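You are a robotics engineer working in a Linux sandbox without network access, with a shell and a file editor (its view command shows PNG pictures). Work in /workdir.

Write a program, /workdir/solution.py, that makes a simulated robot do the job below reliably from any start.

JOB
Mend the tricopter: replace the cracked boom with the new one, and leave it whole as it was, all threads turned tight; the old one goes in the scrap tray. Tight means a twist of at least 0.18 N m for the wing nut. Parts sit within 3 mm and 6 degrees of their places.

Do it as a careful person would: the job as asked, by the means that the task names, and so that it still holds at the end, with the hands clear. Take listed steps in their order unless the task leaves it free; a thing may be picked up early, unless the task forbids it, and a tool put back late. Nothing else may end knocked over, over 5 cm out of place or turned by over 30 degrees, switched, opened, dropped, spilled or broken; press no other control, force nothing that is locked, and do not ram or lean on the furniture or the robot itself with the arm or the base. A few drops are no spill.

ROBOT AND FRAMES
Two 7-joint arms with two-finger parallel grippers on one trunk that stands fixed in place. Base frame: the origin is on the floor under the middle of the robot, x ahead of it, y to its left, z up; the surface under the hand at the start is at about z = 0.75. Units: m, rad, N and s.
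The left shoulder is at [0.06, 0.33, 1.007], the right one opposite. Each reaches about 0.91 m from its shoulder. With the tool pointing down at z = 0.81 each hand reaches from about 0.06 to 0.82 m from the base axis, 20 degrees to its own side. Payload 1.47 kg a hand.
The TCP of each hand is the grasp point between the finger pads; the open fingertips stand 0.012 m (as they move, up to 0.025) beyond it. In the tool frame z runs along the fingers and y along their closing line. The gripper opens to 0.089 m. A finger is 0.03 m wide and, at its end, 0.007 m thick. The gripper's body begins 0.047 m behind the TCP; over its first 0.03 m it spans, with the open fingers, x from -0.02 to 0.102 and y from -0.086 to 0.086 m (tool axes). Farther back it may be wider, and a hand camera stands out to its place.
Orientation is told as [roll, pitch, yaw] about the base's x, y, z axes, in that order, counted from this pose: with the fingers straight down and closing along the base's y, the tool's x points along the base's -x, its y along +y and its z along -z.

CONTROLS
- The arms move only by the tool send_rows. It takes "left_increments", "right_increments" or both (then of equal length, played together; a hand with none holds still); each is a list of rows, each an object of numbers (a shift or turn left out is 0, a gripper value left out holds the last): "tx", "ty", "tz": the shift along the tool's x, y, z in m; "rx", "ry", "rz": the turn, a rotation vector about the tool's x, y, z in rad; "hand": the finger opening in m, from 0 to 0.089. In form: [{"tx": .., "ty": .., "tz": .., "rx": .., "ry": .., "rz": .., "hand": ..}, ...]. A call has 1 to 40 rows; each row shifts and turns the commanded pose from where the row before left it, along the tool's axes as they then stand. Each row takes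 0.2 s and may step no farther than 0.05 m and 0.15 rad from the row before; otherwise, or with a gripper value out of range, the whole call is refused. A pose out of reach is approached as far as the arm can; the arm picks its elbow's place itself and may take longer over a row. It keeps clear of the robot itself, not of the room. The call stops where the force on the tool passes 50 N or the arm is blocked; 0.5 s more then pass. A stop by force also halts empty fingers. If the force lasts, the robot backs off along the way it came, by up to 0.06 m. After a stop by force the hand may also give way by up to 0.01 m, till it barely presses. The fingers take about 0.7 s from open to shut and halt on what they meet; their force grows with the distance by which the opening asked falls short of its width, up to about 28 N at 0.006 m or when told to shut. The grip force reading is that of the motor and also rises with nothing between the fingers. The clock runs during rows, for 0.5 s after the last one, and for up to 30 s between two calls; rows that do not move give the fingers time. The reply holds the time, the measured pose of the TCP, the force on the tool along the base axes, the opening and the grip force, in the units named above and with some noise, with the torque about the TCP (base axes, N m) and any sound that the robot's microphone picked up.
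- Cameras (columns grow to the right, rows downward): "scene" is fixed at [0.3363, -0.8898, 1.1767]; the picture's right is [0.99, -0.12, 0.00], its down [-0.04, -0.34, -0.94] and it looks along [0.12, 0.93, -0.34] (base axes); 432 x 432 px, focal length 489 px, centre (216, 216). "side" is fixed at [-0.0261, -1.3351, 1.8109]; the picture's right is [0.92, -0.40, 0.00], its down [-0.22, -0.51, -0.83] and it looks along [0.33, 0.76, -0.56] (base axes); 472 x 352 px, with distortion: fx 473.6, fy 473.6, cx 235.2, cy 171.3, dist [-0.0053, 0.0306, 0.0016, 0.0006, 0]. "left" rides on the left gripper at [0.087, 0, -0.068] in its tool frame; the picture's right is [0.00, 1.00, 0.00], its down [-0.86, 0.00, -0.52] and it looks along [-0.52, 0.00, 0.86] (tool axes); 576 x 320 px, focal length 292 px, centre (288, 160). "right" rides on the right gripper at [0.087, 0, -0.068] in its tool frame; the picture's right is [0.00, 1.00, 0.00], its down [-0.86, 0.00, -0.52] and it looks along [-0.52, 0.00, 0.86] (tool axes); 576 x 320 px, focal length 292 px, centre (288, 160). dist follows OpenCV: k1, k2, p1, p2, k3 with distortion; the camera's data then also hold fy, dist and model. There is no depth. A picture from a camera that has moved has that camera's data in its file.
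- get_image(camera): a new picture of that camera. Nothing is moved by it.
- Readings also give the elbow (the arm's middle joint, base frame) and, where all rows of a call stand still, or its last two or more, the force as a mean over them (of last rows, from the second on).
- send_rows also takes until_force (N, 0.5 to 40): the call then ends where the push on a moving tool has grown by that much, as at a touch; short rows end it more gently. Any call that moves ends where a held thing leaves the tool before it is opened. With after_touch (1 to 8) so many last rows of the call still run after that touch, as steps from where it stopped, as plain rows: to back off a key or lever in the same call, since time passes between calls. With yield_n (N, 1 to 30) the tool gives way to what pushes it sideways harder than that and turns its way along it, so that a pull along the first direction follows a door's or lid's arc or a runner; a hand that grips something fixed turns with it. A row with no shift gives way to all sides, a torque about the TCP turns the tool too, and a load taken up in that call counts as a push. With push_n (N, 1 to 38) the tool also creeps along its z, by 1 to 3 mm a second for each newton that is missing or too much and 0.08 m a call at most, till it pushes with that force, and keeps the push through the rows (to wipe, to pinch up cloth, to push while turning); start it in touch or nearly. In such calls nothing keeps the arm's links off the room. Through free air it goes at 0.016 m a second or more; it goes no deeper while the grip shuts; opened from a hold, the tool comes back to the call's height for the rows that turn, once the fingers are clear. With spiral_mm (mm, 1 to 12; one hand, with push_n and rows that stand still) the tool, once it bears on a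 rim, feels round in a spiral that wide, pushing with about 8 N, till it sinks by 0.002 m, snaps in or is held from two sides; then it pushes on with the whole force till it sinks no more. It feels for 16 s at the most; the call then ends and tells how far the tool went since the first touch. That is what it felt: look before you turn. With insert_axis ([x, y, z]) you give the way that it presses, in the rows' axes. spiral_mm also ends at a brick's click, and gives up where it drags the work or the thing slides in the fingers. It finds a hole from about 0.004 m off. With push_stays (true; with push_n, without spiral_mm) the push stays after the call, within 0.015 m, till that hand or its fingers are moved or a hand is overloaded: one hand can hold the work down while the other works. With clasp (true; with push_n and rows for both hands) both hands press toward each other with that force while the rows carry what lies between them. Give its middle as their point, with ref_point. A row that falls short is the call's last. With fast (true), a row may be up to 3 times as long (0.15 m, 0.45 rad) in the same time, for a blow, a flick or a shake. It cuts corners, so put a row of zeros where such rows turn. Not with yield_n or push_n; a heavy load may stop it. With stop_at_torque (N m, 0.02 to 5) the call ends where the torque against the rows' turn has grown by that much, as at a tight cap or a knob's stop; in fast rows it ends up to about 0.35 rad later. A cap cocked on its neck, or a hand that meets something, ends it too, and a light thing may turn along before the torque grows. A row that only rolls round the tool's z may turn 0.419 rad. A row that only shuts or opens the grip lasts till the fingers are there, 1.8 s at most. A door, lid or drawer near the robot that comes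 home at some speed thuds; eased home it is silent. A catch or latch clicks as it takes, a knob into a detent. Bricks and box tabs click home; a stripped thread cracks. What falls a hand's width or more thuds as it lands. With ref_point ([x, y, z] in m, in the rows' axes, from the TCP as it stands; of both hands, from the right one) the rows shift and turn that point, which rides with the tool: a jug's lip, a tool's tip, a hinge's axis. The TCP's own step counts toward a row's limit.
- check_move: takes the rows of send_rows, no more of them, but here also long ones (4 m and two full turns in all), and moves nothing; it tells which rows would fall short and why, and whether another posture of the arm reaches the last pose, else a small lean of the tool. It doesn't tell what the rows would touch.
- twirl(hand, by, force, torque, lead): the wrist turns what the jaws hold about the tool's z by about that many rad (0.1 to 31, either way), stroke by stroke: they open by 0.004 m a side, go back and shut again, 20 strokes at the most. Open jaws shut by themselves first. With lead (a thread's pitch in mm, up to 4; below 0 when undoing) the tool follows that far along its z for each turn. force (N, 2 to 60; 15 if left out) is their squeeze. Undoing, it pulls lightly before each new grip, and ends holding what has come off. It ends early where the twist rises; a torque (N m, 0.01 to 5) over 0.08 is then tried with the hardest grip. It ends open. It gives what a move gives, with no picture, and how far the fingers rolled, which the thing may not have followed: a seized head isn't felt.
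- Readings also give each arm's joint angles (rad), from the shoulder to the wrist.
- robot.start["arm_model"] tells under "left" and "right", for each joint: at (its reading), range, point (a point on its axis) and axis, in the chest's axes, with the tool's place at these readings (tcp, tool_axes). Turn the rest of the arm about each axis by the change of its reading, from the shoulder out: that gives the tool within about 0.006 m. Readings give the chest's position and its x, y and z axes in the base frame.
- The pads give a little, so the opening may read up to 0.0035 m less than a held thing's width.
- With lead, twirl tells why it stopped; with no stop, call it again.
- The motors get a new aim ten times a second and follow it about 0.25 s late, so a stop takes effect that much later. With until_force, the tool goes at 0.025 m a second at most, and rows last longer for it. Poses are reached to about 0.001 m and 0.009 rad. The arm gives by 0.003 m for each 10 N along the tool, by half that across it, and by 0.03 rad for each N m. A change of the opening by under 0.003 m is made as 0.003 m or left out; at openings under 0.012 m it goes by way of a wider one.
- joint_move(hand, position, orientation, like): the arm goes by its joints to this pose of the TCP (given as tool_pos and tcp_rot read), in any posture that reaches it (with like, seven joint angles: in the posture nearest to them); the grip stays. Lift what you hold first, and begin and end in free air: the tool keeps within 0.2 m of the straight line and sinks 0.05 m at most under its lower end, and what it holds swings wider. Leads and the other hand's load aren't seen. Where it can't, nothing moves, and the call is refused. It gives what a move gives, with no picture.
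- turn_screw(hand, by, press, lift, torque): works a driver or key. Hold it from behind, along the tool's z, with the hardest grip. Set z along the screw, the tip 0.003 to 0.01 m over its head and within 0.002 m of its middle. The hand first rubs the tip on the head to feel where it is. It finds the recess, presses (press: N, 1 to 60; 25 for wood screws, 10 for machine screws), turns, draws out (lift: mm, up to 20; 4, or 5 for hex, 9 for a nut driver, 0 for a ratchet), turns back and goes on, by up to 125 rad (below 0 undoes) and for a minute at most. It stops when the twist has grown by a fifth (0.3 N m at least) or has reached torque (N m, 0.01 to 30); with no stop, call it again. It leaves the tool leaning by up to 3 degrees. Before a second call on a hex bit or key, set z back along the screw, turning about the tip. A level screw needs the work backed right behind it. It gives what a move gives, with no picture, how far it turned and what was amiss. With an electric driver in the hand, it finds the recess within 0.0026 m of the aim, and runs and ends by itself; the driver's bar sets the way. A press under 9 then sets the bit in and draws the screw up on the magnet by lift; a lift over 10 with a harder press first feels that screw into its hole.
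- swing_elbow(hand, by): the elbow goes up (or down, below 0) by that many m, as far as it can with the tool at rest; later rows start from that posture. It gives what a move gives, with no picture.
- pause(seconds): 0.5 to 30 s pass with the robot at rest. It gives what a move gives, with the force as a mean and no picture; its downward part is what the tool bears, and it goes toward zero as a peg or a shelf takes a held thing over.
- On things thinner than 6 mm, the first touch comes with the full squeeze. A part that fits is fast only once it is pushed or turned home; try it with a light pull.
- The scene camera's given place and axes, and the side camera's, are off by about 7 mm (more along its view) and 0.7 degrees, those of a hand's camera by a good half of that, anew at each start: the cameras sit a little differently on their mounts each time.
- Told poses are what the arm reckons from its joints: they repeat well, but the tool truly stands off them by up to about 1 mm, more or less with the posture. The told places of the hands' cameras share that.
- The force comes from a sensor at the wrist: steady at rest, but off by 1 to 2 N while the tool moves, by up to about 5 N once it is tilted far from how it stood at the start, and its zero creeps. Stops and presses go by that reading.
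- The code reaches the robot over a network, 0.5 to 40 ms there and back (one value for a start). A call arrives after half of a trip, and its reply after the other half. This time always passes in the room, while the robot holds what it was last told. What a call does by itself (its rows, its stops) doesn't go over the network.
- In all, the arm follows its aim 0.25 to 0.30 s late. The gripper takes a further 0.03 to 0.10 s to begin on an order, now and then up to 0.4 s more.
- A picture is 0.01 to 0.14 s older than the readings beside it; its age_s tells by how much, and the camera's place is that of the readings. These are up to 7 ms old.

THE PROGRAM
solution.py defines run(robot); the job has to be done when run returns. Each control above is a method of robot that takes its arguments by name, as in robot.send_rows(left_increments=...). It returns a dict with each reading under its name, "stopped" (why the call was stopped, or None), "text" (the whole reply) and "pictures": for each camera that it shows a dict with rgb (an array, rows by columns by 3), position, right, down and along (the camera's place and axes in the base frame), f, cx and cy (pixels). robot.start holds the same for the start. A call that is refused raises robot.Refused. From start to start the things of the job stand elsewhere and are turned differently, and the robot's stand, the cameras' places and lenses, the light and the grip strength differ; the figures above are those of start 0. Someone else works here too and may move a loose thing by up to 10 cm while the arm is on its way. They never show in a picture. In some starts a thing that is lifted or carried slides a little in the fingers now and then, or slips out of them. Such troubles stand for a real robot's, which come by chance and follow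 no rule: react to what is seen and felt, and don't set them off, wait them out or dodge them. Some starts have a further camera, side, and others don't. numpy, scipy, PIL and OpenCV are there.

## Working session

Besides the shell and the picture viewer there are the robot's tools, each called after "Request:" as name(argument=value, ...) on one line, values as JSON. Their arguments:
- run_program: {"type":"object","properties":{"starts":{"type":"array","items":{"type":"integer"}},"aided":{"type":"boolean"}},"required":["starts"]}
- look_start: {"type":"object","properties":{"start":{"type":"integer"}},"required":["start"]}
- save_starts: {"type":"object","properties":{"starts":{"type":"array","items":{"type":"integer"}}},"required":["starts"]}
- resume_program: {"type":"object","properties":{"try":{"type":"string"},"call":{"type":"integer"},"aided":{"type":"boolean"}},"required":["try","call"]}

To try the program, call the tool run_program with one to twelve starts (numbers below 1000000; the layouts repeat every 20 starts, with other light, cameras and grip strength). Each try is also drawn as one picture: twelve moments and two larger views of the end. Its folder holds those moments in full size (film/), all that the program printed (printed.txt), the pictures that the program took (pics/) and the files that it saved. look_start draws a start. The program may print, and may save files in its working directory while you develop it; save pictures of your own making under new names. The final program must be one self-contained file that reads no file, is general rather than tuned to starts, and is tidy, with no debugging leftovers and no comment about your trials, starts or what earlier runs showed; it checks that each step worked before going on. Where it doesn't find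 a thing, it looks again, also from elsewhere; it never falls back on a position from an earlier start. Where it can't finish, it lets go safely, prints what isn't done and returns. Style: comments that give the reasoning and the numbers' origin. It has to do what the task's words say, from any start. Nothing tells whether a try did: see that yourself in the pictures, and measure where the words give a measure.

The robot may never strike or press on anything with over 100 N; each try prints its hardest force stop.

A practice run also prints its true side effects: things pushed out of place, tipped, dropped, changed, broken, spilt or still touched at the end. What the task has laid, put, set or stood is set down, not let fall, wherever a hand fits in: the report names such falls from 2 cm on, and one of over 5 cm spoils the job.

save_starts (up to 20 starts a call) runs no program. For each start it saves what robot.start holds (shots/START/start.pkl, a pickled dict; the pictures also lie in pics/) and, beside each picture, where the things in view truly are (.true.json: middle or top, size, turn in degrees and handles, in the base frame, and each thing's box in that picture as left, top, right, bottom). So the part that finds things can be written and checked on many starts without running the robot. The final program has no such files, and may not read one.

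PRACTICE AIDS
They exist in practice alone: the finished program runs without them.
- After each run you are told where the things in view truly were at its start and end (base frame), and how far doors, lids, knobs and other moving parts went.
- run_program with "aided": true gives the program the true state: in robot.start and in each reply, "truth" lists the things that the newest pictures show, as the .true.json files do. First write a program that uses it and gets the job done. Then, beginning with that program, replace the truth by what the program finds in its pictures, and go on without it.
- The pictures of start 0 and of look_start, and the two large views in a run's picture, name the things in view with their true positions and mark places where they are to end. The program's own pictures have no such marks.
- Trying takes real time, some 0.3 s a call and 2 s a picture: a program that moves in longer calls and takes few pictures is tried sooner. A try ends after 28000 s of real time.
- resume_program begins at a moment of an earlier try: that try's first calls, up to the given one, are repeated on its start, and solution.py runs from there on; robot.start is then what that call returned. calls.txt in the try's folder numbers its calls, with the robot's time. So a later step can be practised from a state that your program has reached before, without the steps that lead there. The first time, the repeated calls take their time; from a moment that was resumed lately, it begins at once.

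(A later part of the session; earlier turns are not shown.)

```bash
cd /workdir && sed -n 1,520p job.py
```

```text
# ================================================================ the bench: what lies where, and moving over it

# How each loose part is held: the hand's pose in the part's frame, the width between the pads and their opening on
# the way down; then the part's middle (along its x) and its radius as seen from above.
#   Nut: by the flats of both wings, the fingertips 1 mm above its body.
#   Disc: by its rim, the fingertips 3 mm above its underside, and so clear of the booms.
#   Boom: by the bare stick, between the hub's guides and the wiring.
Part = namedtuple('Part', 'pieces grip width opening middle radius')
PARTS = {
    'wing nut': Part([NUT], frame((0, 0, 0.037)), 0.004, 0.03, 0.0, 0.02),
    'clamp disc': Part([DISC], frame((0, 0, 0.025)), 0.055, 0.075, 0.0, 0.03),
    'old boom': Part(BOOM, frame((0.051, 0, 0.029)), 0.012, 0.036, 0.058, 0.072),
    'new boom': Part(BOOM, frame((0.051, 0, 0.029)), 0.012, 0.036, 0.058, 0.072),
}

# How a part that has fallen over is stood up: the point to pinch, the width there, the opening, and how far the
# hand then tilts. It tips the rest of the way by itself. The nut is taken from wing tip to wing tip and the boom
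# by its motor. A nut that is upside down, or nearly, is first turned onto its side. The old boom is taken as it lies.
Toppled = namedtuple('Toppled', 'pinch width opening tilt')
TOPPLED = {
    'wing nut': Toppled((0, 0, 0.0163), 0.035, 0.048, math.radians(65)),
    'new boom': Toppled((0.111, 0, 0.041), 0.028, 0.044, math.radians(75)),
}
NUT_ON_WINGS = Toppled((0, 0, 0.024), 0.035, 0.048, math.radians(32))
NUT_INVERTED = Toppled((0, 0, 0.006), 0.016, 0.034, math.radians(65))

# Heights over the table. Parts are carried low, so that a slip does no harm: their underside passes 8 mm over the
# motor shafts (48 mm), which are the tallest things. An empty hand hovers with its fingertips 80 mm up; from there
# its camera has the place under the fingers in full view.
CARRY = 0.056
HOVER = 0.105

# A part may slide down in the fingers and still be held: at the most by the 14 mm of pad that lie on a boom. So
# each way down begins that much higher and ends by touch.
SLIDE = 0.014


class Bench:
    """What is known of the table and of the things on it, and how a hand gets from one place to another."""

    def __init__(self, robot):
        self.robot = robot
        self.right, self.left = self.arms = Arm(robot, 'right'), Arm(robot, 'left')
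        self.z = 0.75                               # the table's height as the description gives it, until it is felt
        self.bare = np.zeros(GRID.shape[:2], bool)  # where bare table has been seen
        self.where = {}                             # poses of the hub, the tray and the loose parts, as last known
        self.seats = {0, 1, 2}                      # those that hold a boom
        self.held = None                            # the part that is being carried

    def other(self, arm):
        return self.left if arm is self.right else self.right

    def middle(self, name):
        return place(self.where[name], (PARTS[name].middle if name in PARTS else 0, 0, 0))

    # ---------------------------------------------------------------- looking

    def note(self, view):
        self.bare |= view.plan(morph(view.table, cv2.MORPH_OPEN, 3), self.z) > 0.9
        return view

    def look(self, arm):
        return self.note(arm.look())

    def near_a_hand(self, p):
        """Is this in the work area before the robot? Other kit stands farther off."""
        return p[0] > 0.2 and abs(p[1]) < 0.65 and min(apart(p, arm.shoulder) for arm in self.arms) < 0.8

    def loose(self, p):
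        """Could a thing at p be a loose part, and not a piece of the tricopter?"""
        sticks = np.vstack([place(seat(self.where['hub'], k), stick(0, 0.11)) for k in self.seats])
        return np.linalg.norm(sticks[:, :2] - p[:2], axis=1).min() > 0.012 and self.near_a_hand(p)

    def clear_of_hub(self, boom):
        return min(apart(p, self.middle('hub')) for p in place(boom, stick(-0.009, 0.125))) > 0.045

    def standing_boom(self, view, near):
        """The exact pose of a boom near this one, if it stands on the table or in its seat and not across the hub."""
        T = fit_boom(view, near) if near is not None and upright(near) else None
        if T is None or self.clear_of_hub(T):
            return T
        home = seat(self.where['hub'])
        return T if apart(origin(T), origin(home)) < 0.012 and turn_between(T, home) < 0.3 else None

    def boom_in(self, view, name):
        T = self.standing_boom(view, self.where.get(name))
        if T is not None:
            return T
        for quality, rough in find_booms(view, self.z, self.loose):
            if quality > 0.68 and cracked(view, rough) == (name == 'old boom'):
                T = self.standing_boom(view, rough)
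                if T is not None or self.clear_of_hub(rough):
                    return rough if T is None else T
        return None

    def disc_in(self, view):
        """The disc is either on the stud, or on the table clear of the plate and (unlike a print) with table round."""
        prior = self.where.get('clamp disc')
        found = find_disc(view, self.z + DISC_Z, prior)
        if found and apart(origin(found[0]), self.middle('hub')) < 0.005:
            return found[0]
        found = find_disc(view, self.z, prior)
        if not found:
            return None
        T, out = found[0], apart(origin(found[0]), self.middle('hub'))
        return T if out > 0.07 and (out < 0.15 or view.on_table(place(T, ring(0.045, 0, 24))) > 0.4) else None

    def spy(self, view, name):
        """The thing's pose if it shows in this view, which is then also noted; else None."""
        prior = self.where.get(name)
        if name == 'hub':
            T = None if prior is None else fit_hub(view, prior)
            T = find_hub(view, self.z, prior) if T is None else T
        elif name == 'tray':
            T = find_tray(view, self.z, prior)
        elif name == 'clamp disc':
            T = self.disc_in(view)
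        elif name == 'wing nut':
            T = find_nut(view, self.z, prior, self.loose)
        else:
            T = self.boom_in(view, name)
        if T is None or not self.near_a_hand(origin(T)):
            return None
        self.where[name] = T
        return T

    def around(self, arm, p):
        """Views of p from four sides, from high enough to take in more than the 10 cm that a thing may be moved."""
        for wrist in np.array([2.35, 0.8, -0.8, -2.35]) * (1 if arm.wrist > 0 else -1):
            yaw = arm.yaw_for(p, wrist)
            self.travel(arm, frame(arm.in_reach(at(p - 0.02 * heading(yaw), self.z + 0.21)), yaw), 0.08)
            yield self.look(arm)

    def all_over(self, arm):
        """Views that together cover the work area, each part of it from several sides."""
        for out, wrist in ((0.48, -2.2), (0.48, 0.0), (0.48, 2.2), (0.58, 2.8), (0.58, 0.0)):
            for bearing in ((0.1, 0.65, -0.3) if arm is self.right else (-0.2, -0.7)):
                p = arm.in_reach(at(arm.shoulder + out * heading(bearing), self.z + 0.25))
                self.travel(arm, frame(p, arm.yaw_for(p, wrist)))
                yield self.look(arm)

    # ---------------------------------------------------------------- finding room

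    def walls(self):
        """For each cell, the distance to the edge of the table as seen so far. Beyond it there may be a wall."""
        _, labels = cv2.connectedComponents((~morph(self.bare, cv2.MORPH_CLOSE, 3)).astype(np.uint8))
        return depth(labels != labels[0, 0])

    def room(self, but):
        """For each cell, the distance to the nearest thing but this one. The tricopter is 148 mm from stud to tip."""
        room = depth(morph(self.bare, cv2.MORPH_CLOSE, 3))
        for name in self.where.keys() - {but}:
            extent = {'hub': 0.148, 'tray': 0.112}.get(name) or PARTS[name].radius
            room = np.minimum(room, distances(self.middle(name)) - extent)
        return room

    def free_spot(self, arms, radius, cost, but=None):
        """The bare spot of this radius with the least cost that these arms reach; an empty hand looks on for one.

        Each centimetre counts threefold by which it has less than 3 cm to spare, lies within 12 cm of a wall (the
        hand with its camera is about that big) or lies beyond 58 cm, where an arm begins to stretch.
        """
        views = self.all_over(arms[0])
        while True:
            room = self.room(but)
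            total = cost + 3 * np.clip(0.12 - self.walls(), 0, None) + 3 * np.clip(radius + 0.03 - room, 0, None)
            total[room < radius] = np.inf
            for arm in arms:
                out = distances(arm.shoulder)
                total += 3 * np.clip(out - 0.58, 0, None)
                total[(out < (0.3 if arm is self.right else 0.38)) | (out > 0.68)] = np.inf
            if np.isfinite(total.min()):
                return cheapest(total, self.z)
            if self.held is not None or next(views, None) is None:
                raise Mishap('there is no free place on the table')

    # ---------------------------------------------------------------- getting about

    def travel(self, arm, goal, gap=None, exact=False):
        """Take a hand to the goal: straight up, across above everything, and straight down with a stop on touch."""
        self.withdraw(self.other(arm))
        if arm.resting or (arm.twisted() and self.held is None):
            self.unfold(arm, goal)
        high = max(arm.aim[2, 3], goal[2, 3])
        if apart(origin(arm.aim), origin(goal)) > 0.02 or turn_between(arm.aim, goal) > 0.2:
            high = max(high, self.z + (HOVER if self.held is None else CARRY + PARTS[self.held].grip[2, 3]))
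        if arm.aim[2, 3] < min(high - 0.002, self.z + HOVER):
            arm.rise(min(high, self.z + HOVER + 0.02), 0.015)
        step = 0.04 if self.held is None else 0.025
        if turn_between(arm.aim, goal) > 0.6 and high < self.z + 0.18:
            self.turn_in_the_open(arm, goal, high, step)
        if goal[2, 3] < min(self.z + HOVER, high) - 0.002:
            arm.go(raised(goal, min(high, self.z + HOVER)), step, gap)
            arm.go(goal, 0.01, exact=exact, until_force=5)
        else:
            arm.go(goal, step, gap, exact)

    def unfold(self, arm, goal):
        """Bring the arm over the goal in its plain posture. A move by the joints may sag 5 cm, so it starts higher."""
        safe = self.z + HOVER + 0.06
        if arm.aim[2, 3] < safe - 0.01:
            arm.rise(safe)
        p = arm.in_reach(at(origin(goal), max(goal[2, 3], safe)))
        arm.resting = False
        arm.swing(frame(p, arm.yaw_for(p, np.clip(arm.wrist_at(p, yaw_of(goal)), -2.8, 2.8))))

    def turn_in_the_open(self, arm, goal, z, step):
        """The camera sweeps 10 cm round a hand that turns; if the way passes nearer to a wall, turn on a detour."""
        start, end, walls = origin(arm.aim), origin(goal), self.walls()
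        if walls[distances(start, end) < CELL].min(initial=1) < 0.1:
            barred = (walls < 0.11) | (distances(arm.shoulder) > 0.66)
            via = cheapest(distances(start) + distances(end) + 9 * barred, z)
            for T in (arm.aim, goal):
                arm.go(frame(via, yaw_of(T) + arm.bearing(via) - arm.bearing(origin(T))), step)

    def withdraw(self, arm):
        """Fold an arm away before its own shoulder, the elbow leaning in, where it is clear of the other and a wall."""
        if not arm.resting:
            arm.rise(self.z + HOVER + 0.02)
            p = at(arm.shoulder + 0.32 * heading(0.2 * arm.sign - 0.3), self.z + (0.3 if arm is self.right else 0.45))
            arm.swing(frame(p, arm.yaw_for(p, np.clip(arm.wrist, -2.4, 2.4))), 0.35)
            arm.resting = True


# ================================================================ handling: searching, picking up and setting down

class Handling(Bench):
    """Gets a named part into a hand and out of it again, wherever and however it lies."""

    # ---------------------------------------------------------------- searching

    def search(self, arm, name):
        """Look from all sides where the thing was last known, freeing it if it lies askew; then look everywhere."""
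        if self.held is not None:
            self.put_aside(arm)
            self.search(arm, name)
            raise Mishap('the %s had been moved' % name)
        for _ in range(3 * (name in self.where)):
            views = []
            for view in self.around(arm, self.middle(name)):
                if self.spy(view, name) is not None:
                    return self.where[name]
                views.append(view)
            if name not in PARTS or not self.rescue(arm, name, views):
                break
        for view in self.all_over(arm):
            if self.spy(view, name) is not None:
                return self.where[name]
        raise Mishap('the %s is nowhere to be seen' % name)

    def sight(self, arm, name):
        T = self.spy(self.look(arm), name)
        return self.search(arm, name) if T is None else T

    def over_hub(self, offset):
        """Take the right hand to the pose offset(hub), measure the hub afresh from there, and give that view."""
        arm = self.right
        for _ in range(4):
            hub = self.where['hub']
            self.travel(arm, offset(hub))
            view = self.look(arm)
            T = fit_hub(view, hub)
            if T is not None:
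                self.where['hub'] = T
                return view
            if self.spy(view, 'hub') is None:
                self.search(arm, 'hub')
        raise Mishap('the hub cannot be made out')

    # ---------------------------------------------------------------- picking up

    def hold_for(self, name):
        T = self.where[name]
        if name == 'wing nut' and T[2, 2] < -0.3:
            return NUT_INVERTED if inverted(T) else NUT_ON_WINGS
        return PARTS[name] if upright(T) else TOPPLED.get(name, PARTS[name])

    def grip_pose(self, arm, name):
        """Where the hand has to be to take the part as it now lies, with the wrist near its middle if it may."""
        T, hold = self.where[name], self.hold_for(name)
        if hold is NUT_INVERTED:                    # the fingertips 10 mm up, so that the pads cover its body
            return frame(at(origin(T), self.z + 0.035), arm.nearest_yaw(T, math.pi, 0.0))
        if hold is not PARTS[name]:                 # the fingertips just off the table, the camera over the part's foot
            z = self.z + fingertip(hold.width) + 0.0006
            return frame(at(place(T, hold.pinch), z), math.atan2(-T[1, 2], -T[0, 2]))
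        if not upright(T):                          # a boom on its side, the fingertips 2 mm off the table
            return frame(at(place(T, (0.051, 0, 0.012)), self.z + 0.027), yaw_of(T))
        if name == 'wing nut':
            T = frame(origin(T), arm.nearest_yaw(T, math.pi, 0.0))
        elif name == 'clamp disc' and T[2, 3] > self.z + 0.01:      # on the stud: the fingers come down between booms
            T = frame(origin(T), arm.nearest_yaw(self.where['hub'], math.pi / 3, 0.0))
        elif name == 'clamp disc':
            T = frame(origin(T), arm.yaw_for(origin(T), 0.0))
        return T @ PARTS[name].grip

    def reaches(self, arm, name):
        return apart(origin(self.grip_pose(arm, name)), arm.shoulder) < arm.reach(self.z + HOVER)

    def level_wings(self, arm):
        """A nut on its side may rest on one wing. Half-open fingers press both wings down until they lie level."""
        opening = arm.gap
        arm.release(0.023)
        arm.lower(self.z + 0.0102 + fingertip(0.023), 3.0, 0.008)
        arm.go(arm.by(0.004 * UP), 0.001)
        arm.release(opening)

    def reach_for(self, arm, name):
        """Bring the open fingers round the part, and give the hold that they are set for.

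        The part may be moved while the arm is on its way, so it is measured from just above it, and once more when
        the fingers are beside it. Any change begins the approach again.
        """
        unseen = blocked = 0
        for _ in range(8):
            if not self.reaches(arm, name):
                self.search(arm, name)
                if not self.reaches(arm, name) and self.reaches(self.other(arm), name):
                    self.pass_on(name, self.other(arm), self.middle('hub'))
                continue
            standing = upright(self.where[name])
            self.travel(arm, raised(self.grip_pose(arm, name), self.z + HOVER), self.hold_for(name).opening)
            self.sight(arm, name)
            goal = self.grip_pose(arm, name)
            if apart(origin(goal), origin(arm.aim)) > 0.015 or turn_between(goal, arm.aim) > 0.2 or \
                    arm.aim[2, 3] > self.z + HOVER + 0.01 or upright(self.where[name]) != standing:
                continue
            arm.go(raised(goal, max(goal[2, 3] + 0.03, self.z + 0.078)), 0.02, exact=True)
            if self.hold_for(name) is TOPPLED['wing nut']:
                self.level_wings(arm)
            if arm.lower(goal[2, 3], 4.0, 0.0):     # a finger has landed on something
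                blocked += 1
                if blocked > standing:
                    self.rescue(arm, name, list(self.around(arm, self.middle(name))))
            elif standing and self.spy(self.look(arm), name) is None and not unseen:
                unseen += 1                         # once only, as the fingers themselves may hide it
            else:
                goal = self.grip_pose(arm, name)
                if apart(origin(goal), origin(arm.pose)) < 0.006 and turn_between(goal, arm.pose) < 0.15:
                    if np.linalg.norm(origin(goal) - origin(arm.pose)) > 0.0008 or turn_between(goal, arm.pose) > 0.02:
                        arm.aim = arm.pose
                        arm.go(goal)
                    return self.hold_for(name)
        raise Mishap('the %s could not be gripped' % name)

    def fetch(self, arm, name):
        """Grip the part, standing it up first if need be. Gives its pose in the hand; the pads centre and square it."""
        if name not in self.where:
            self.search(arm, name)
        for _ in range(5):
            hold = self.reach_for(arm, name)
            if hold is PARTS[name]:
                arm.shut(hold.width)
                if name == 'wing nut' and arm.gap > 0.012:      # that is its body: it is upside down after all
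                    hold = NUT_INVERTED
                else:
                    arm.confirm(hold.width)
                    self.held = name
                    inside = relative(arm.pose, self.where[name])
                    yaw = yaw_of(inside) - (0 if name == 'clamp disc' else wrap(yaw_of(inside), math.pi))
                    return frame((inside[0, 3], 0, inside[2, 3]), yaw)
            elif not arm.close_in():
                raise Mishap('the fallen %s was missed' % name)
            arm.width, self.held = arm.gap, name
            self.stand_up(arm, hold)
        raise Mishap('the %s will not stand' % name)

    def lift(self, arm):
        arm.rise(self.z + CARRY + PARTS[self.held].grip[2, 3], 0.008)

    # ---------------------------------------------------------------- parts that have fallen

    def stand_up(self, arm, hold):
        """Carry a fallen part to a free spot, tilt the hand until the part is nearly upright, and set it down.

        The tilted hand lies low over the 12 cm behind the part, which have to be clear. The arm can tilt it that
        far when it is well stretched and the wrist stands at about 50 degrees.
        """
        name = self.held
        here, radius, room = origin(arm.pose), PARTS[name].radius + 0.03, self.room(name)
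        plans = []
        for wrist in (-0.85, 0.85):
            yaw = arm.yaw_for(here, wrist)
            behind = [ndimage.shift(room, -d * heading(yaw)[:2] / CELL, order=0) for d in (0.06, 0.12)]
            cost = distances(here) + 4 * np.clip(0.05 - np.minimum(*behind), 0, None) + \
                3 * np.clip(0.5 - distances(arm.shoulder), 0, None)
            p = self.free_spot([arm], radius, cost, name)
            plans.append((-cost.flat[distances(p).argmin()] - 0.02 * abs(arm.wrist - wrist), (p, yaw)))
        p, yaw = best_of(plans)
        self.lift(arm)
        self.travel(arm, frame(at(p, arm.aim[2, 3]), yaw))
        arm.go(frame(at(p, self.z + 0.075), yaw, hold.tilt), 0.02, until_force=10)
        arm.lower(self.z + 0.015, 3.0, 0.045)
        arm.release(hold.opening + 0.01)
        self.held = None
        self.where[name] = frame(at(p - 0.015 * heading(yaw), self.z), yaw)
        arm.go(arm.by(0.05 * arm.aim[:3, 2] + 0.02 * UP), 0.01)
        arm.go(frame(at(p, self.z + HOVER + 0.03), yaw), 0.02)
        self.sight(arm, name)

    def locate_askew(self, name, views):
        """A part in any pose near where it was last known, as (middle, pose of the fingertips, opening), or None."""
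        hub, part = self.where['hub'], PARTS[name]
        booms = [place(seat(hub, k), piece) for k in self.seats for piece in BOOM]
        fixed = [place(hub, piece) for piece in HUB] + [place(self.where['tray'], piece) for piece in TRAY_WALLS]
        others = [place(self.where[other], piece) for other in self.where.keys() & PARTS.keys() - {name}
                  for piece in PARTS[other].pieces]
        points, _ = views[0].patch(at(self.middle(name), self.z), 0.13, 0.001)
        floor = relief(booms + others + fixed, points)
        masks = []
        for view in views:
            if name == 'wing nut':
                mask = (greyness(view) > 0.6) & (view.norm[..., 1] > 0.62)
            else:                                   # closing the wood's mask bridges the rivet and the tape
                mask = view.orange if name == 'clamp disc' else morph(view.timber, cv2.MORPH_CLOSE, 17)
            masks.append(mask & view.open & ~morph(view.outline(np.eye(4), booms), cv2.MORPH_DILATE, 3))
        bodies = carve(views, masks, points, floor)
        if part.pieces is BOOM:
            bodies = sticks_through(bodies, views, masks)
            black = [morph(view.dark & ~view.outline(np.eye(4), booms + fixed), cv2.MORPH_OPEN, 5) for view in views]
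            motors = carve(views, black, points, floor)
        for spots in bodies:                        # the part has the right size and, unlike a print, table round it
            middle = spots.mean(0)
            size = np.linalg.norm(spots - middle, axis=1).max() / part.radius
            if not 0.3 < size < 1.3 or self.bare[abs(distances(middle) - 0.09) < CELL].mean() < 0.35:
                continue
            if part.pieces is BOOM:                 # by the stick if there is room beside it, or else by the motor
                own = [m for m in motors if len(m) and np.linalg.norm(spots - m.mean(0), axis=1).min() < 0.025]
                pinch = pinch_for(spots, 0.023, points, np.maximum(floor, relief(motors, points))) or \
                    pinch_for(np.vstack([spots, *own]), 0.055, points, floor, 0.017)
            else:
                pinch = pinch_for(spots, 0.07, points, floor)
            if pinch:
                return (at(middle, self.z), *pinch)
        return None

    def rescue(self, arm, name, views):
        """Move a part that lies askew to bare table, where it comes to one of its known rests. False if none shows."""
        found = self.locate_askew(name, views)
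        if found is None:
            return False
        part, (middle, tips, opening) = PARTS[name], found
        carry = self.free_spot([arm], part.radius + 0.03, distances(middle), name) - middle
        goal = frame(origin(tips) + 0.025 * UP, arm.nearest_yaw(tips, math.pi, 0.0))
        self.travel(arm, raised(goal, self.z + HOVER), opening, exact=True)
        unloaded = arm.rest()
        arm.lower(goal[2, 3], 4.0, 0.0)
        self.where[name] = frame(middle, yaw_of(goal)) @ frame((-part.middle, 0, 0))
        if not arm.close_in():
            arm.release(opening)
            return True
        # A short lift weighs the catch: each part is under 1 N, and the tricopter is over 2.5 N.
        arm.go(arm.by(0.008 * UP), 0.002)
        if arm.rest()[2] < unloaded[2] - 1.8:
            arm.go(arm.by(-0.008 * UP), 0.002)
            arm.release(opening)
            return True
        arm.width, self.held = arm.gap, name
        arm.rise(self.z + HOVER + 0.015, 0.005)
        self.travel(arm, arm.by(carry))
        arm.lower(self.z + 0.025, 5.0, 0.04)
        self.where[name] = shifted(self.where[name], carry)
        on_edge = name == 'clamp disc' and arm.gap < 0.02
        arm.release(0.089 if on_edge else opening)
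        self.held = None
        if on_edge:                                 # held by its faces, it stays on its rim: one finger tips it over
            arm.rise(self.z + 0.058)
            arm.go(arm.by(0.06 * arm.aim[:3, 1]), 0.004, until_force=5)
            self.where[name] = shifted(self.where[name], 0.033 * arm.aim[:3, 1])
        return True

    # ---------------------------------------------------------------- setting down

    def set_down(self, arm, z, wary=True):
        """Lower the part until it is felt to stand, which should be with the hand at z, and only then let go.

        If it stops higher than a slide in the fingers explains, it has landed on something; a wary hand holds on.
        """
        name = self.held
        arm.lower(z - 0.004, 3.0, SLIDE + 0.004)
        if wary and arm.pose[2, 3] > z + SLIDE + 0.002:
            self.bare &= distances(origin(arm.pose)) > 0.03
            raise Mishap('the %s stopped above the place where it was to be set down' % name)
        arm.release(max(PARTS[name].opening, arm.gap + 0.012))
        self.note_let_go(arm)

    def note_let_go(self, arm):
        self.where[self.held] = raised(arm.pose @ np.linalg.inv(PARTS[self.held].grip), self.z)
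        self.held = None

    def park(self, arm, p, yaw, wary=True):
        """Set the part down on the table at p, and see that it is there."""
        name = self.held
        self.travel(arm, frame(at(p, arm.aim[2, 3]), yaw))
        self.set_down(arm, self.z + PARTS[name].grip[2, 3], wary)
        arm.rise(self.z + HOVER)
        self.sight(arm, name)

    def put_aside(self, arm):
        """Free the hand at the nearest spot with room for the part and the open fingers, however it hangs in them."""
        part = PARTS[self.held]
        self.lift(arm)
        p = self.free_spot([arm], max(part.radius, part.opening / 2 + 0.015), distances(origin(arm.aim)), self.held)
        self.park(arm, p, yaw_of(arm.aim), wary=False)

    def pass_on(self, name, giver, destination):
        """One arm sets the part down on the way to its destination, placed and turned so that both can take it."""
        p = self.free_spot(self.arms, 0.075, distances(self.middle(name)) + distances(destination), name)
        yaw = min(np.arange(0, 2 * math.pi, 0.1), key=lambda yaw: max(abs(arm.wrist_at(p, yaw)) for arm in self.arms))
        self.fetch(giver, name)
        self.lift(giver)
        self.park(giver, p, yaw)


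# ================================================================ the job

CLEAR_OF_WINGS = 0.045      # an opening at which the fingers turn round the nut's wings with 5 mm to spare
NUT_GRIP = PARTS['wing nut'].grip[2, 3]
THREAD = 0.0065             # the nut's way along the stud: the 8 mm that stand over the disc, less the lead-in
```

```bash
cd /workdir && sed -n 520,1073p job.py
```

```text
THREAD = 0.0065             # the nut's way along the stud: the 8 mm that stand over the disc, less the lead-in
TIGHT = 0.29                # N m: the 0.18 that are asked for, and a good half more for the sensor's drift and friction
TRIES = 10                  # for each step; a part can slip several times running


class Job(Handling):
    """The steps. The right hand does all the work at the hub; the left only helps where the right cannot reach.

    The tricopter is light and stands loose, so a twist on the nut would turn all of it. The hand therefore presses
    it onto the table through the nut while it turns.
    """

    def __init__(self, robot):
        super().__init__(robot)
        self.first_views = [self.note(View(robot.start['pictures'][arm.side], arm.mount, arm.gap)) for arm in self.arms]
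        self.give = None                    # how far the aim has to be set off for each newton of press
        self.zero = self.slack = None       # the force and the twist that the hand reads when it bears nothing
        self.strokes = 0                    # half turns that it took to get the nut off
        self.disc_yaw = None                # how the disc was turned on the hub
        self.disc_wrist = 0.0

    # ---------------------------------------------------------------- getting to know the place

    def feel_table(self):
        """Touch a bare spot with the shut fingers: once quickly, and once slowly for the measure."""
        arm = self.right
        p = self.free_spot([arm], 0.05, distances(origin(arm.pose)))
        self.travel(arm, frame(at(p, self.z + HOVER), arm.yaw_for(p, -2.2)), 0.0)
        if not arm.lower(self.z - 0.02, 4.0, 0.0):
            raise Mishap('the table is not where it should be')
        arm.go(arm.by(0.004 * UP))
        if not arm.lower(arm.aim[2, 3] - 0.008, 3.0):
            raise Mishap('the table is not where it should be')
        self.z = arm.pose[2, 3] - fingertip(arm.gap)
        arm.go(raised(arm.aim, self.z + HOVER), 0.03, gap=CLEAR_OF_WINGS)

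    def find(self, name):
        if name in self.where or not any(self.spy(view, name) is not None for view in self.first_views):
            self.search(self.right, name)

    def survey(self):
        """Find everything before anything is taken apart, while the disc still lies flat as a target for the camera."""
        self.find('hub')
        self.calibrate(self.right)
        self.first_views[0].remount(self.right.mount)
        self.find('tray')
        self.find('new boom')
        if self.scrapper(seat(self.where['hub'])) is self.left:
            self.calibrate(self.left)
        # A pressing arm gives upward (0.3 mm a newton, and the pads nearly as much again) and outward.
        self.give = -0.00055 * UP - 0.0002 * heading(self.right.bearing(self.middle('hub')))

    def calibrate(self, arm):
        """Measure how a camera sits on its mount. It is off by some 4 mm, and the parts fit within about 1 mm.

        The disc's dots are viewed from four sides and two heights. Only the true mount lets all views agree.
        """
        seen = []
        for wrist, height in ((-2.2, 0.15), (-2.2, HOVER), (-0.7, HOVER), (0.8, HOVER), (2.2, HOVER), (2.2, 0.15)):
            p = arm.in_reach(at(origin(self.where['hub']), self.z + height))
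            self.travel(arm, frame(p, arm.yaw_for(p, wrist)), CLEAR_OF_WINGS)
            view = self.look(arm)
            found = find_disc(view, self.z + DISC_Z, self.where['hub'])
            if found:
                seen.append((view, *found))
            if not found or apart(origin(found[0]), origin(self.where['hub'])) > 0.02:
                self.sight(arm, 'hub')
        seen = [s for s in seen if apart(origin(s[1]), origin(seen[-1][1])) < 0.02]
        if len(seen) < 4:
            raise Mishap('the clamp disc was not seen well enough to check the camera')
        first = seen[0][1]

        def misses(x):                      # x: the mount, kept within three times its stated error, and the disc
            out = [x[:6] / (0.012, 0.012, 0.02, 0.025, 0.025, 0.025)]
            for view, T, dots, uv in seen:
                view.remount(x[:6])
                sixths = yaw_of(T) - yaw_of(first) - wrap(yaw_of(T) - yaw_of(first), math.pi / 3)
                out.append((view.pixels(place(nudged(first, x[6:] + (0, 0, sixths)), dots)) - uv).ravel())
            return np.concatenate(out)
        x = solve(misses, np.zeros(9))
        if np.median(np.abs(misses(x))) > 0.8:
            raise Mishap('the views of the clamp disc do not agree')
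        arm.mount = x[:6]
        disc = self.where['clamp disc'] = nudged(first, x[6:])
        self.where['hub'] = shifted(self.where['hub'], at(origin(disc) - origin(self.where['hub']), 0))
        self.disc_yaw = yaw_of(disc) - yaw_of(self.where['hub'])

    # ---------------------------------------------------------------- working on the nut
    # It is turned in strokes of half a turn, so that its wings stand the same way at each new grip. "Base" is the
    # hand's pose on the nut without any press; it follows the thread from stroke to stroke.

    def over_stud(self, height, wrist=None, yaw=None):
        """Take the hand over the stud, at this wrist angle or yaw, and give the view from there."""
        def offset(hub):
            p = origin(hub) + height * UP
            return frame(p, self.right.yaw_for(p, wrist) if yaw is None else yaw)
        return self.over_hub(offset)

    def nut_on_stud(self, wrist):
        """The nut's pose on the stud and how far it stands above the disc, or (None, None).

        The camera looks at a slant, so a raised nut seems to lie behind the stud; that shift gives its height.
        """
        view = self.over_stud(HOVER, wrist)
        stud = origin(self.where['hub'])
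        overlap, nut = fit_nut(view, greyness(view), standing_nuts(stud + NUT_Z * UP))
        ray, offset = origin(nut) + 0.012 * UP - view.eye, (origin(nut) - stud)[:2]
        rise = np.clip(-ray[2] * (offset @ ray[:2]) / (ray[:2] @ ray[:2]), 0, STUD_Z - NUT_Z)
        if overlap < 0.45 or np.linalg.norm(offset + rise * ray[:2] / ray[2]) > 0.004:
            return None, None
        return nut, rise

    def pinch_nut(self, wrist):
        """Grip the nut on the stud, with the wrist near this angle. Gives the base, or None if it is not there."""
        arm = self.right
        nut, rise = self.nut_on_stud(wrist)
        if nut is None:
            return None
        self.over_stud(HOVER, yaw=arm.nearest_yaw(nut, math.pi, wrist))
        height = NUT_Z + NUT_GRIP + (rise if rise > 0.002 else 0)
        arm.go(frame(origin(self.where['hub']) + height * UP, yaw_of(arm.aim)), 0.005, CLEAR_OF_WINGS, exact=True,
               until_force=5)
        self.zero, self.slack = arm.rest(), arm.twist
        arm.grip(PARTS['wing nut'].width)
        return arm.aim

    def risen(self, base):
        return base[2, 3] - self.z - NUT_Z - NUT_GRIP

    def bear(self, base, force):
        """Press straight down on the nut, correcting the aim until less than 2 N is missing or pushes sideways."""
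        arm = self.right
        for _ in range(5):
            arm.play(arm.toward(origin(base) + force * self.give, 0.005) + [{}] * 3)
            miss = arm.force - self.zero - force * UP
            self.give = np.clip(self.give + miss * (0.0002, 0.0002, 0.0004) / force, (-4e-4, -4e-4, -8e-4), 4e-4)
            if np.abs(miss).max() < 2:
                break

    def regrip(self, base, back, rise, look):
        """Ease off, open, turn back, and grip the nut again where the thread has taken it. Gives the new base.

        The tricopter can creep on the table, so every few strokes the hub is measured anew.
        """
        arm = self.right
        arm.width = None
        p = origin(base) + rise * UP
        arm.play(arm.toward(origin(base)) + [{'hand': CLEAR_OF_WINGS}] + arm.toward(p) + arm.spin(back))
        hub = fit_hub(arm.look(), self.where['hub']) if look else None
        if hub is not None:
            self.where['hub'] = hub
            p = at(origin(hub), p[2])
        if hub is not None or np.linalg.norm(origin(arm.pose) - p) > 0.0015:
            arm.aim = arm.pose
            arm.go(frame(p, yaw_of(arm.pose)))
        self.slack = arm.twist
        arm.grip(PARTS['wing nut'].width)
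        return arm.aim

    def nut_holds(self, base, lifts=(0.003,)):
        """Does a light pull on the nut take up the tricopter? Half of its 2.7 N counts as yes."""
        arm = self.right
        rows = arm.toward(origin(base))
        for lift in lifts:
            arm.play(rows + arm.line(raised(arm.aim, base[2, 3] + lift), 0.002) + [{}] * 4)
            if arm.force[2] - self.zero[2] < -1.3:
                return True
            rows = []
        return False

    def nut_comes_off(self, base):
        """Lift by stages, as the last thread may still catch when the arm's own give has been taken up."""
        self.held = 'wing nut'
        if self.nut_holds(base, (0.003, 0.009, 0.015, 0.02)):
            self.held = None
        return self.held is not None

    def leave_nut(self, base):
        arm = self.right
        arm.play(arm.toward(origin(base)))
        arm.release(CLEAR_OF_WINGS)

    # ---------------------------------------------------------------- taking apart

    def parking(self, name):
        """A spot for the nut or the disc: near the hub, but off the booms' ways and, if need be, the left arm's."""
        hub = self.where['hub']
        cost = distances(origin(hub))
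        for end in self.where.keys() & {'tray', 'new boom'}:
            cost = cost + 2 * np.clip(0.12 - distances(place(hub, (0.08, 0, 0)), self.middle(end)), 0, None)
        if self.scrapper(seat(hub)) is None:
            cost = cost + np.clip(0.75 - distances(self.left.shoulder), 0, None)
        return self.free_spot([self.right], PARTS[name].opening / 2 + 0.025, cost, name)

    def unscrew(self):
        """Turn the nut off the stud and end holding it; False if it is not on the stud.

        Once it has risen 4 mm the press is light, and after each stroke a pull tells if the nut is free.
        """
        arm = self.right
        base = self.pinch_nut(1.2)
        if base is None:
            return False
        if self.risen(base) < 0.004:
            self.bear(base, 15)
        elif self.nut_comes_off(base):
            return True
        turn = arm.wrist + math.pi / 2
        for stroke in range(24):
            nearly = self.risen(base) > 0.004
            rows = arm.toward(origin(base) + (6 if nearly else 15) * self.give)
            breakaway = 0.5 * (stroke == 0)         # the first half radian goes slowly
            if arm.play(rows + arm.spin(breakaway, 0.1) + arm.spin(turn - breakaway)):
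                raise Mishap('the wing nut does not turn')
            self.strokes = min(round(2 * THREAD / PITCH), self.strokes + 1)
            if nearly and self.nut_comes_off(base):
                return True
            rise = PITCH * turn / (2 * math.pi) if self.risen(base) < THREAD - PITCH / 2 else 0
            base, turn = self.regrip(base, -math.pi, rise, stroke % 3 == 0), math.pi
        raise Mishap('the wing nut does not come off')

    def take_nut_off(self):
        arm = self.right
        p = self.parking('wing nut')
        if self.unscrew():
            self.lift(arm)
            self.park(arm, p, arm.yaw_for(p, 0.0))
        else:                                       # it has fallen, and has to be found
            self.where.setdefault('wing nut', self.where['hub'])
            self.sight(arm, 'wing nut')

    def disc_on_stud(self):
        for wrist in (0.0, 0.8, 1.6, -0.8):
            T = self.spy(self.over_stud(HOVER, wrist), 'clamp disc')
            if T is not None:
                return apart(origin(T), self.middle('hub')) < 0.005
        return False

    def take_disc_off(self):
        arm = self.right
        if self.disc_on_stud():
            p = self.parking('clamp disc')
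            self.fetch(arm, 'clamp disc')
            self.disc_wrist = arm.wrist_at(origin(arm.pose), yaw_of(arm.pose))
            self.lift(arm)
            self.park(arm, p, arm.yaw_for(p, 0.0))
        else:
            self.sight(arm, 'clamp disc')

    def tray_goal(self, arm):
        """The hand's pose over the tray that lays the boom along it, as near its middle as the arm gets; or None.

        The boom is 134 mm by 34 in a tray of 192 by 92, and it is held 7 mm short of its middle.
        """
        tray, height = self.where['tray'], self.z + CARRY + PARTS['old boom'].grip[2, 3]
        reach = arm.reach(height) - 0.008
        spots = place(tray, box((-0.012, 0, 0.012), (-0.01, 0, 0.01), (0,)))
        p = min(spots, key=lambda p: apart(p, origin(tray)) + 9 * max(0, apart(p, arm.shoulder) + 0.007 - reach))
        yaw = arm.nearest_yaw(tray, math.pi, 0.0)
        p = p - 0.007 * heading(yaw)
        return frame(at(p, height), yaw) if apart(p, arm.shoulder) < reach else None

    def scrapper(self, boom):
        """The arm that reaches both a boom at this pose and the tray, if there is one."""
        grip = boom @ PARTS['old boom'].grip
        for arm in self.arms:
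            if self.tray_goal(arm) is not None and apart(origin(grip), arm.shoulder) < 0.69 and \
                    (arm is self.right or abs(arm.wrist_at(origin(grip), yaw_of(grip))) < 2.8):
                return arm
        return None

    def across_tray(self, arm, height):
        """Measure the tray from above and give that view. With the camera across it, both its ends are in sight."""
        for _ in range(4):
            tray = self.where['tray']
            yaw = arm.nearest_yaw(tray @ turned(math.pi / 2), math.pi, 0.0)
            self.travel(arm, frame(arm.in_reach(at(origin(tray) + 0.03 * heading(yaw), self.z + height)), yaw))
            view = self.look(arm)
            T = self.spy(view, 'tray')
            if T is None:
                self.search(arm, 'tray')
            elif apart(origin(T), origin(tray)) < 0.02:
                return view
        raise Mishap('the tray cannot be made out')

    def in_tray(self, view):
        """Does wood show within the tray's walls? The boom's bare stick covers a twentieth of its floor."""
        floor = box(np.arange(-0.09, 0.09, 0.002), np.arange(-0.044, 0.045, 0.002), (0.02,))
        inside = place(self.where['tray'], floor)
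        return view.share(view.timber, inside) > 0.012 and view.share(view.red, inside) > 0.3

    def scrap_old_boom(self):
        name, grip = 'old boom', PARTS['old boom'].grip[2, 3]
        self.where.setdefault(name, seat(self.where['hub']))
        self.seats.discard(0)
        if self.scrapper(self.where[name]) is None:
            self.pass_on(name, min(self.arms, key=lambda arm: self.tray_goal(arm) is not None), self.middle('tray'))
        arm = self.scrapper(self.where[name])
        if arm is None:
            raise Mishap('the tray is out of reach')
        self.fetch(arm, name)
        self.lift(arm)
        self.across_tray(arm, CARRY + grip)
        goal = self.tray_goal(arm)
        if goal is None:
            raise Mishap('the tray is out of reach')
        self.travel(arm, goal)
        self.set_down(arm, self.z + TRAY_FLOOR + grip)
        if not self.in_tray(self.across_tray(arm, HOVER + 0.02)):
            raise Mishap('the old boom is not in the tray')
        del self.where[name]

    # ---------------------------------------------------------------- putting together

    def rivet_miss(self):
        """How far the new boom's rivet is from its place, in all three axes, where two views' rays meet; or None."""
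        matrix, offset = np.zeros((3, 3)), np.zeros(3)
        for turn in (0.9, -0.9):
            view = self.over_hub(lambda hub: hub @ frame((0, 0, HOVER), turn))
            T = seat(self.where['hub'])
            uv = find_rivet(view, T)
            if uv is None:
                return None
            way = view.onto(uv, self.z) - view.eye
            across = np.eye(3) - np.outer(way, way) / (way @ way)
            matrix, offset = matrix + across, offset + across @ (view.eye - place(T, RIVET))
        return np.linalg.solve(matrix, offset)

    def seated(self, miss):
        """Note the new boom as fitted if its rivet is this near its place. The job allows 3 mm."""
        if miss is None or abs(miss[2]) > 0.0025 or math.hypot(*miss[:2]) > 0.0022:
            return False
        del self.where['new boom']
        self.seats.add(0)
        return True

    def fit_new_boom(self):
        """Lower the boom between the guides, let go, and see that its pin has gone into its hole.

        A pin that stands on the plate holds the rivet 6 mm high; the boom is then shifted by what is missing.
        """
        arm, name = self.right, 'new boom'
        to_hand = np.linalg.inv(self.fetch(arm, name))
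        self.lift(arm)
        self.over_hub(lambda hub: seat(hub) @ frame((-0.012, 0, CARRY)) @ to_hand)
        goal = seat(self.where['hub']) @ to_hand
        arm.go(shifted(goal, CARRY * UP))
        arm.go(shifted(goal, (0.007 + SLIDE) * UP), 0.006, exact=True, until_force=5)
        for _ in range(4):
            arm.lower(goal[2, 3] - 0.005, 6.0, 0.02)
            grip = arm.pose
            arm.release(PARTS[name].opening)
            self.held, self.where[name] = None, seat(self.where['hub'])
            miss = self.rivet_miss()
            if self.seated(miss):
                return
            if miss is None or not -0.0025 < miss[2] < 0.009:
                break
            self.travel(arm, grip, exact=True)
            arm.grip(PARTS[name].width)
            self.held = name
            arm.go(arm.by(0.005 * UP), 0.002)
            arm.go(shifted(raised(grip, arm.aim[2, 3]), -at(miss, 0)), exact=True)
        raise Mishap('the new boom is not in its seat')

    def put_disc_back(self):
        """Lower the disc over the stud, turned as it was. The height at which it stops tells how that went.

        On the stud's top (20 mm high), it is tried again 1 or 2 mm to a side. Stopped 5 to 12 mm high, it has
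        either slid in the fingers or lies on a boom that has left its seat; it is put aside, and the boom looked at.
        """
        arm, name = self.right, 'clamp disc'
        if 0 not in self.seats and not self.seated(self.rivet_miss()):
            self.fit_new_boom()
        inside = self.fetch(arm, name)
        self.lift(arm)

        def hand_for(hub, height):
            wanted = frame(origin(hub), yaw_of(hub) + self.disc_yaw - yaw_of(inside))
            yaw = arm.nearest_yaw(wanted, math.pi / 3, self.disc_wrist) + yaw_of(inside)
            return frame(origin(hub) + height * UP, yaw) @ np.linalg.inv(inside)
        self.over_hub(lambda hub: hand_for(hub, CARRY))
        goal = hand_for(self.where['hub'], DISC_Z)
        for hop in np.vstack([np.zeros(3), ring(0.001, 0, 6), ring(0.002, 0, 12)]):
            arm.go(shifted(goal, hop + (STUD_Z - DISC_Z + SLIDE) * UP), 0.005, exact=True)
            arm.lower(goal[2, 3] - 0.004, 3.0, 0.03)
            if arm.pose[2, 3] < goal[2, 3] + 0.005:
                break
            if arm.pose[2, 3] < goal[2, 3] + 0.012:
                self.where['new boom'] = seat(self.where['hub'])
                self.seats.discard(0)
                raise Mishap('the clamp disc stood high on the booms')
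            arm.go(arm.by(0.005 * UP))
        else:
            raise Mishap('the clamp disc does not go over the stud')
        arm.release(PARTS[name].opening)
        self.held, self.where[name] = None, raised(self.where['hub'], self.z + DISC_Z)
        if not self.disc_on_stud():
            raise Mishap('the clamp disc does not lie flat on the booms')

    def start_nut(self):
        """Set the nut on the stud and give it half a turn under a light press, until a pull shows that it holds."""
        arm, name = self.right, 'wing nut'
        inside = self.fetch(arm, name)
        self.lift(arm)
        self.over_stud(CARRY + NUT_GRIP, -math.pi / 2)
        yaw = yaw_of(arm.aim)
        top = frame(origin(self.where['hub']) + STUD_Z * UP, yaw) @ frame(-origin(inside))
        for hop in np.vstack([np.zeros(3), ring(0.001, 0, 6)]):
            arm.go(shifted(top, hop + SLIDE * UP), 0.005, exact=True)
            self.zero = arm.rest()
            if not arm.lower(top[2, 3] - 0.008, 3.0, 0.02):
                break
            base = frame(origin(arm.pose), yaw)
            arm.play(arm.toward(origin(base) + 4 * self.give) + arm.spin(-math.pi, 0.3))
            if self.nut_holds(base):
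                self.held = None
                del self.where[name]
                return shifted(base, min(0, THREAD - self.risen(base)) * UP)
            arm.go(arm.by(0.005 * UP))
            arm.play(arm.spin(math.pi))
        raise Mishap('the wing nut does not take the thread')

    def screw_nut_on(self):
        """Run the nut down to two turns short of where it was, which leaves the disc free to be turned."""
        arm = self.right
        if 'wing nut' not in self.where:            # it has taken the thread already
            if self.nut_on_stud(0.0)[0] is not None:
                return
            self.take_nut_off()
        elif apart(self.middle('wing nut'), self.middle('hub')) < 0.04:     # it was lost over the stud
            self.take_nut_off()
        base = self.start_nut()
        for stroke in range(max(1, self.strokes - 4)):
            base = self.regrip(base, math.pi, -PITCH / 2, stroke % 3 == 0)
            rows = arm.toward(origin(base) + 12 * self.give) + arm.spin(arm.wrist - math.pi / 2)
            if arm.play(rows, stop_at_torque=0.22):
                break
        self.leave_nut(base)

    def square_disc(self):
        """The pull on the nut may have jogged the disc; from 2.5 of the 6 degrees that are allowed, turn it back."""
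        arm, name = self.right, 'clamp disc'
        for _ in range(3):
            seen = self.disc_on_stud()
            turn = wrap(yaw_of(self.where['hub']) + self.disc_yaw - yaw_of(self.where[name]), math.pi / 3)
            if not seen or abs(turn) < math.radians(2.5):
                return
            self.travel(arm, self.grip_pose(arm, name), PARTS[name].opening, exact=True)
            arm.grip(PARTS[name].width)
            arm.play(arm.spin(turn, 0.05))
            arm.release(PARTS[name].opening)

    def tighten_nut(self):
        base = self.pinch_nut(-math.pi / 2)
        if base is None:
            raise Mishap('the wing nut is not on the stud')
        for stroke in range(20):
            if self.tightening_stroke(base):
                return
            base = self.regrip(base, math.pi, -PITCH / 2 if self.risen(base) > 0.0003 else 0, stroke % 3 == 1)
        raise Mishap('the wing nut does not come tight')

    def tightening_stroke(self, base):
        """Turn on in short steps, reading the twist at rest after each; True once the nut is tight.

        A press of 20 N holds the tricopter on the table against about 0.5 N m. Once the nut bears on the disc, the
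        twist grows by about 0.5 N m a radian; each step goes half of the way that is missing, so none overshoots.
        A stroke that has got that far runs on to near the wrist's end.
        """
        arm = self.right
        self.bear(base, 20)
        for _ in range(40):
            twist = arm.twist - self.slack
            if twist > TIGHT:
                arm.play(arm.spin(0.06 * twist))    # unwind the arm (0.03 rad a N m) and the pads, and no more
                self.leave_nut(base)
                return True
            if arm.wrist > (1.5 if twist < 0.07 else 2.7):
                return False
            if arm.play(arm.spin(-np.clip(TIGHT - twist, 0.05, 0.27), 0.14)):
                raise Mishap('the wing nut is jammed')
        return False

    def inspect(self):
        nut, rise = self.nut_on_stud(0.0)
        if nut is None or rise > 0.003:
            raise Mishap('the wing nut is not down on the clamp disc')
        views = list(self.around(self.right, self.middle('hub')))
        for k in range(3):
            T = seat(self.where['hub'], k)
            if sum(taken(view, T) and not cracked(view, T) for view in views) < 2:
                raise Mishap('a sound boom is not seen in each seat')

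    # ---------------------------------------------------------------- when things go wrong

    def recover(self):
        """Leave both hands empty and in free air. What is still held is set down; what was lost is looked for later."""
        for arm in self.arms:
            arm.read(self.robot.pause(seconds=0.5))
            arm.aim = arm.pose
            if arm.width is not None and self.held is not None:
                self.put_aside(arm)
            elif arm.pose[2, 3] < self.z + HOVER + 0.03:
                if self.held is not None:
                    self.note_let_go(arm)
                arm.release(max(arm.gap + 0.012, 0.03))
                arm.go(frame(arm.in_reach(at(origin(arm.aim), self.z + HOVER + 0.03), 0.01), yaw_of(arm.aim)), 0.02)

    def persist(self, step):
        """Do a step, beginning it again after a mishap, a refused call or a picture that nothing can be made of."""
        troubles = (Mishap, self.robot.Refused, ValueError, LookupError, cv2.error)
        for _ in range(TRIES):
            try:
                step()
                return True
            except troubles as mishap:
                print('Trying again:', mishap)
            try:
                self.recover()
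            except troubles as mishap:
                print('While clearing the hands:', mishap)
        return False

    def finish(self, arm):
        """Set down whatever the hand may still hold, right where it is, and fold the arm away."""
        if arm.width is not None:
            arm.lower(self.z + 0.02, 3.0, 0.03)
            arm.release(min(0.089, arm.gap + 0.02))
            self.held = None
        self.withdraw(arm)


def run(robot):
    job = Job(robot)
    steps = [('feel the table', job.feel_table),
             ('find the parts', job.survey),
             ('take the wing nut off', job.take_nut_off),
             ('take the clamp disc off', job.take_disc_off),
             ('lay the cracked boom in the scrap tray', job.scrap_old_boom),
             ('fit the new boom', job.fit_new_boom),
             ('put the clamp disc back', job.put_disc_back),
             ('screw the wing nut on', job.screw_nut_on),
             ('turn the clamp disc as it was', job.square_disc),
             ('tighten the wing nut', job.tighten_nut),
             ('check the tricopter', job.inspect)]
    for i, (_, step) in enumerate(steps):
        if not job.persist(step):
            print('Not done: ' + '; '.join(what for what, _ in steps[i:]))
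            break
    else:
        print('The tricopter is mended.')
    for arm in (job.left, job.right):
        job.persist(lambda: job.finish(arm))
```

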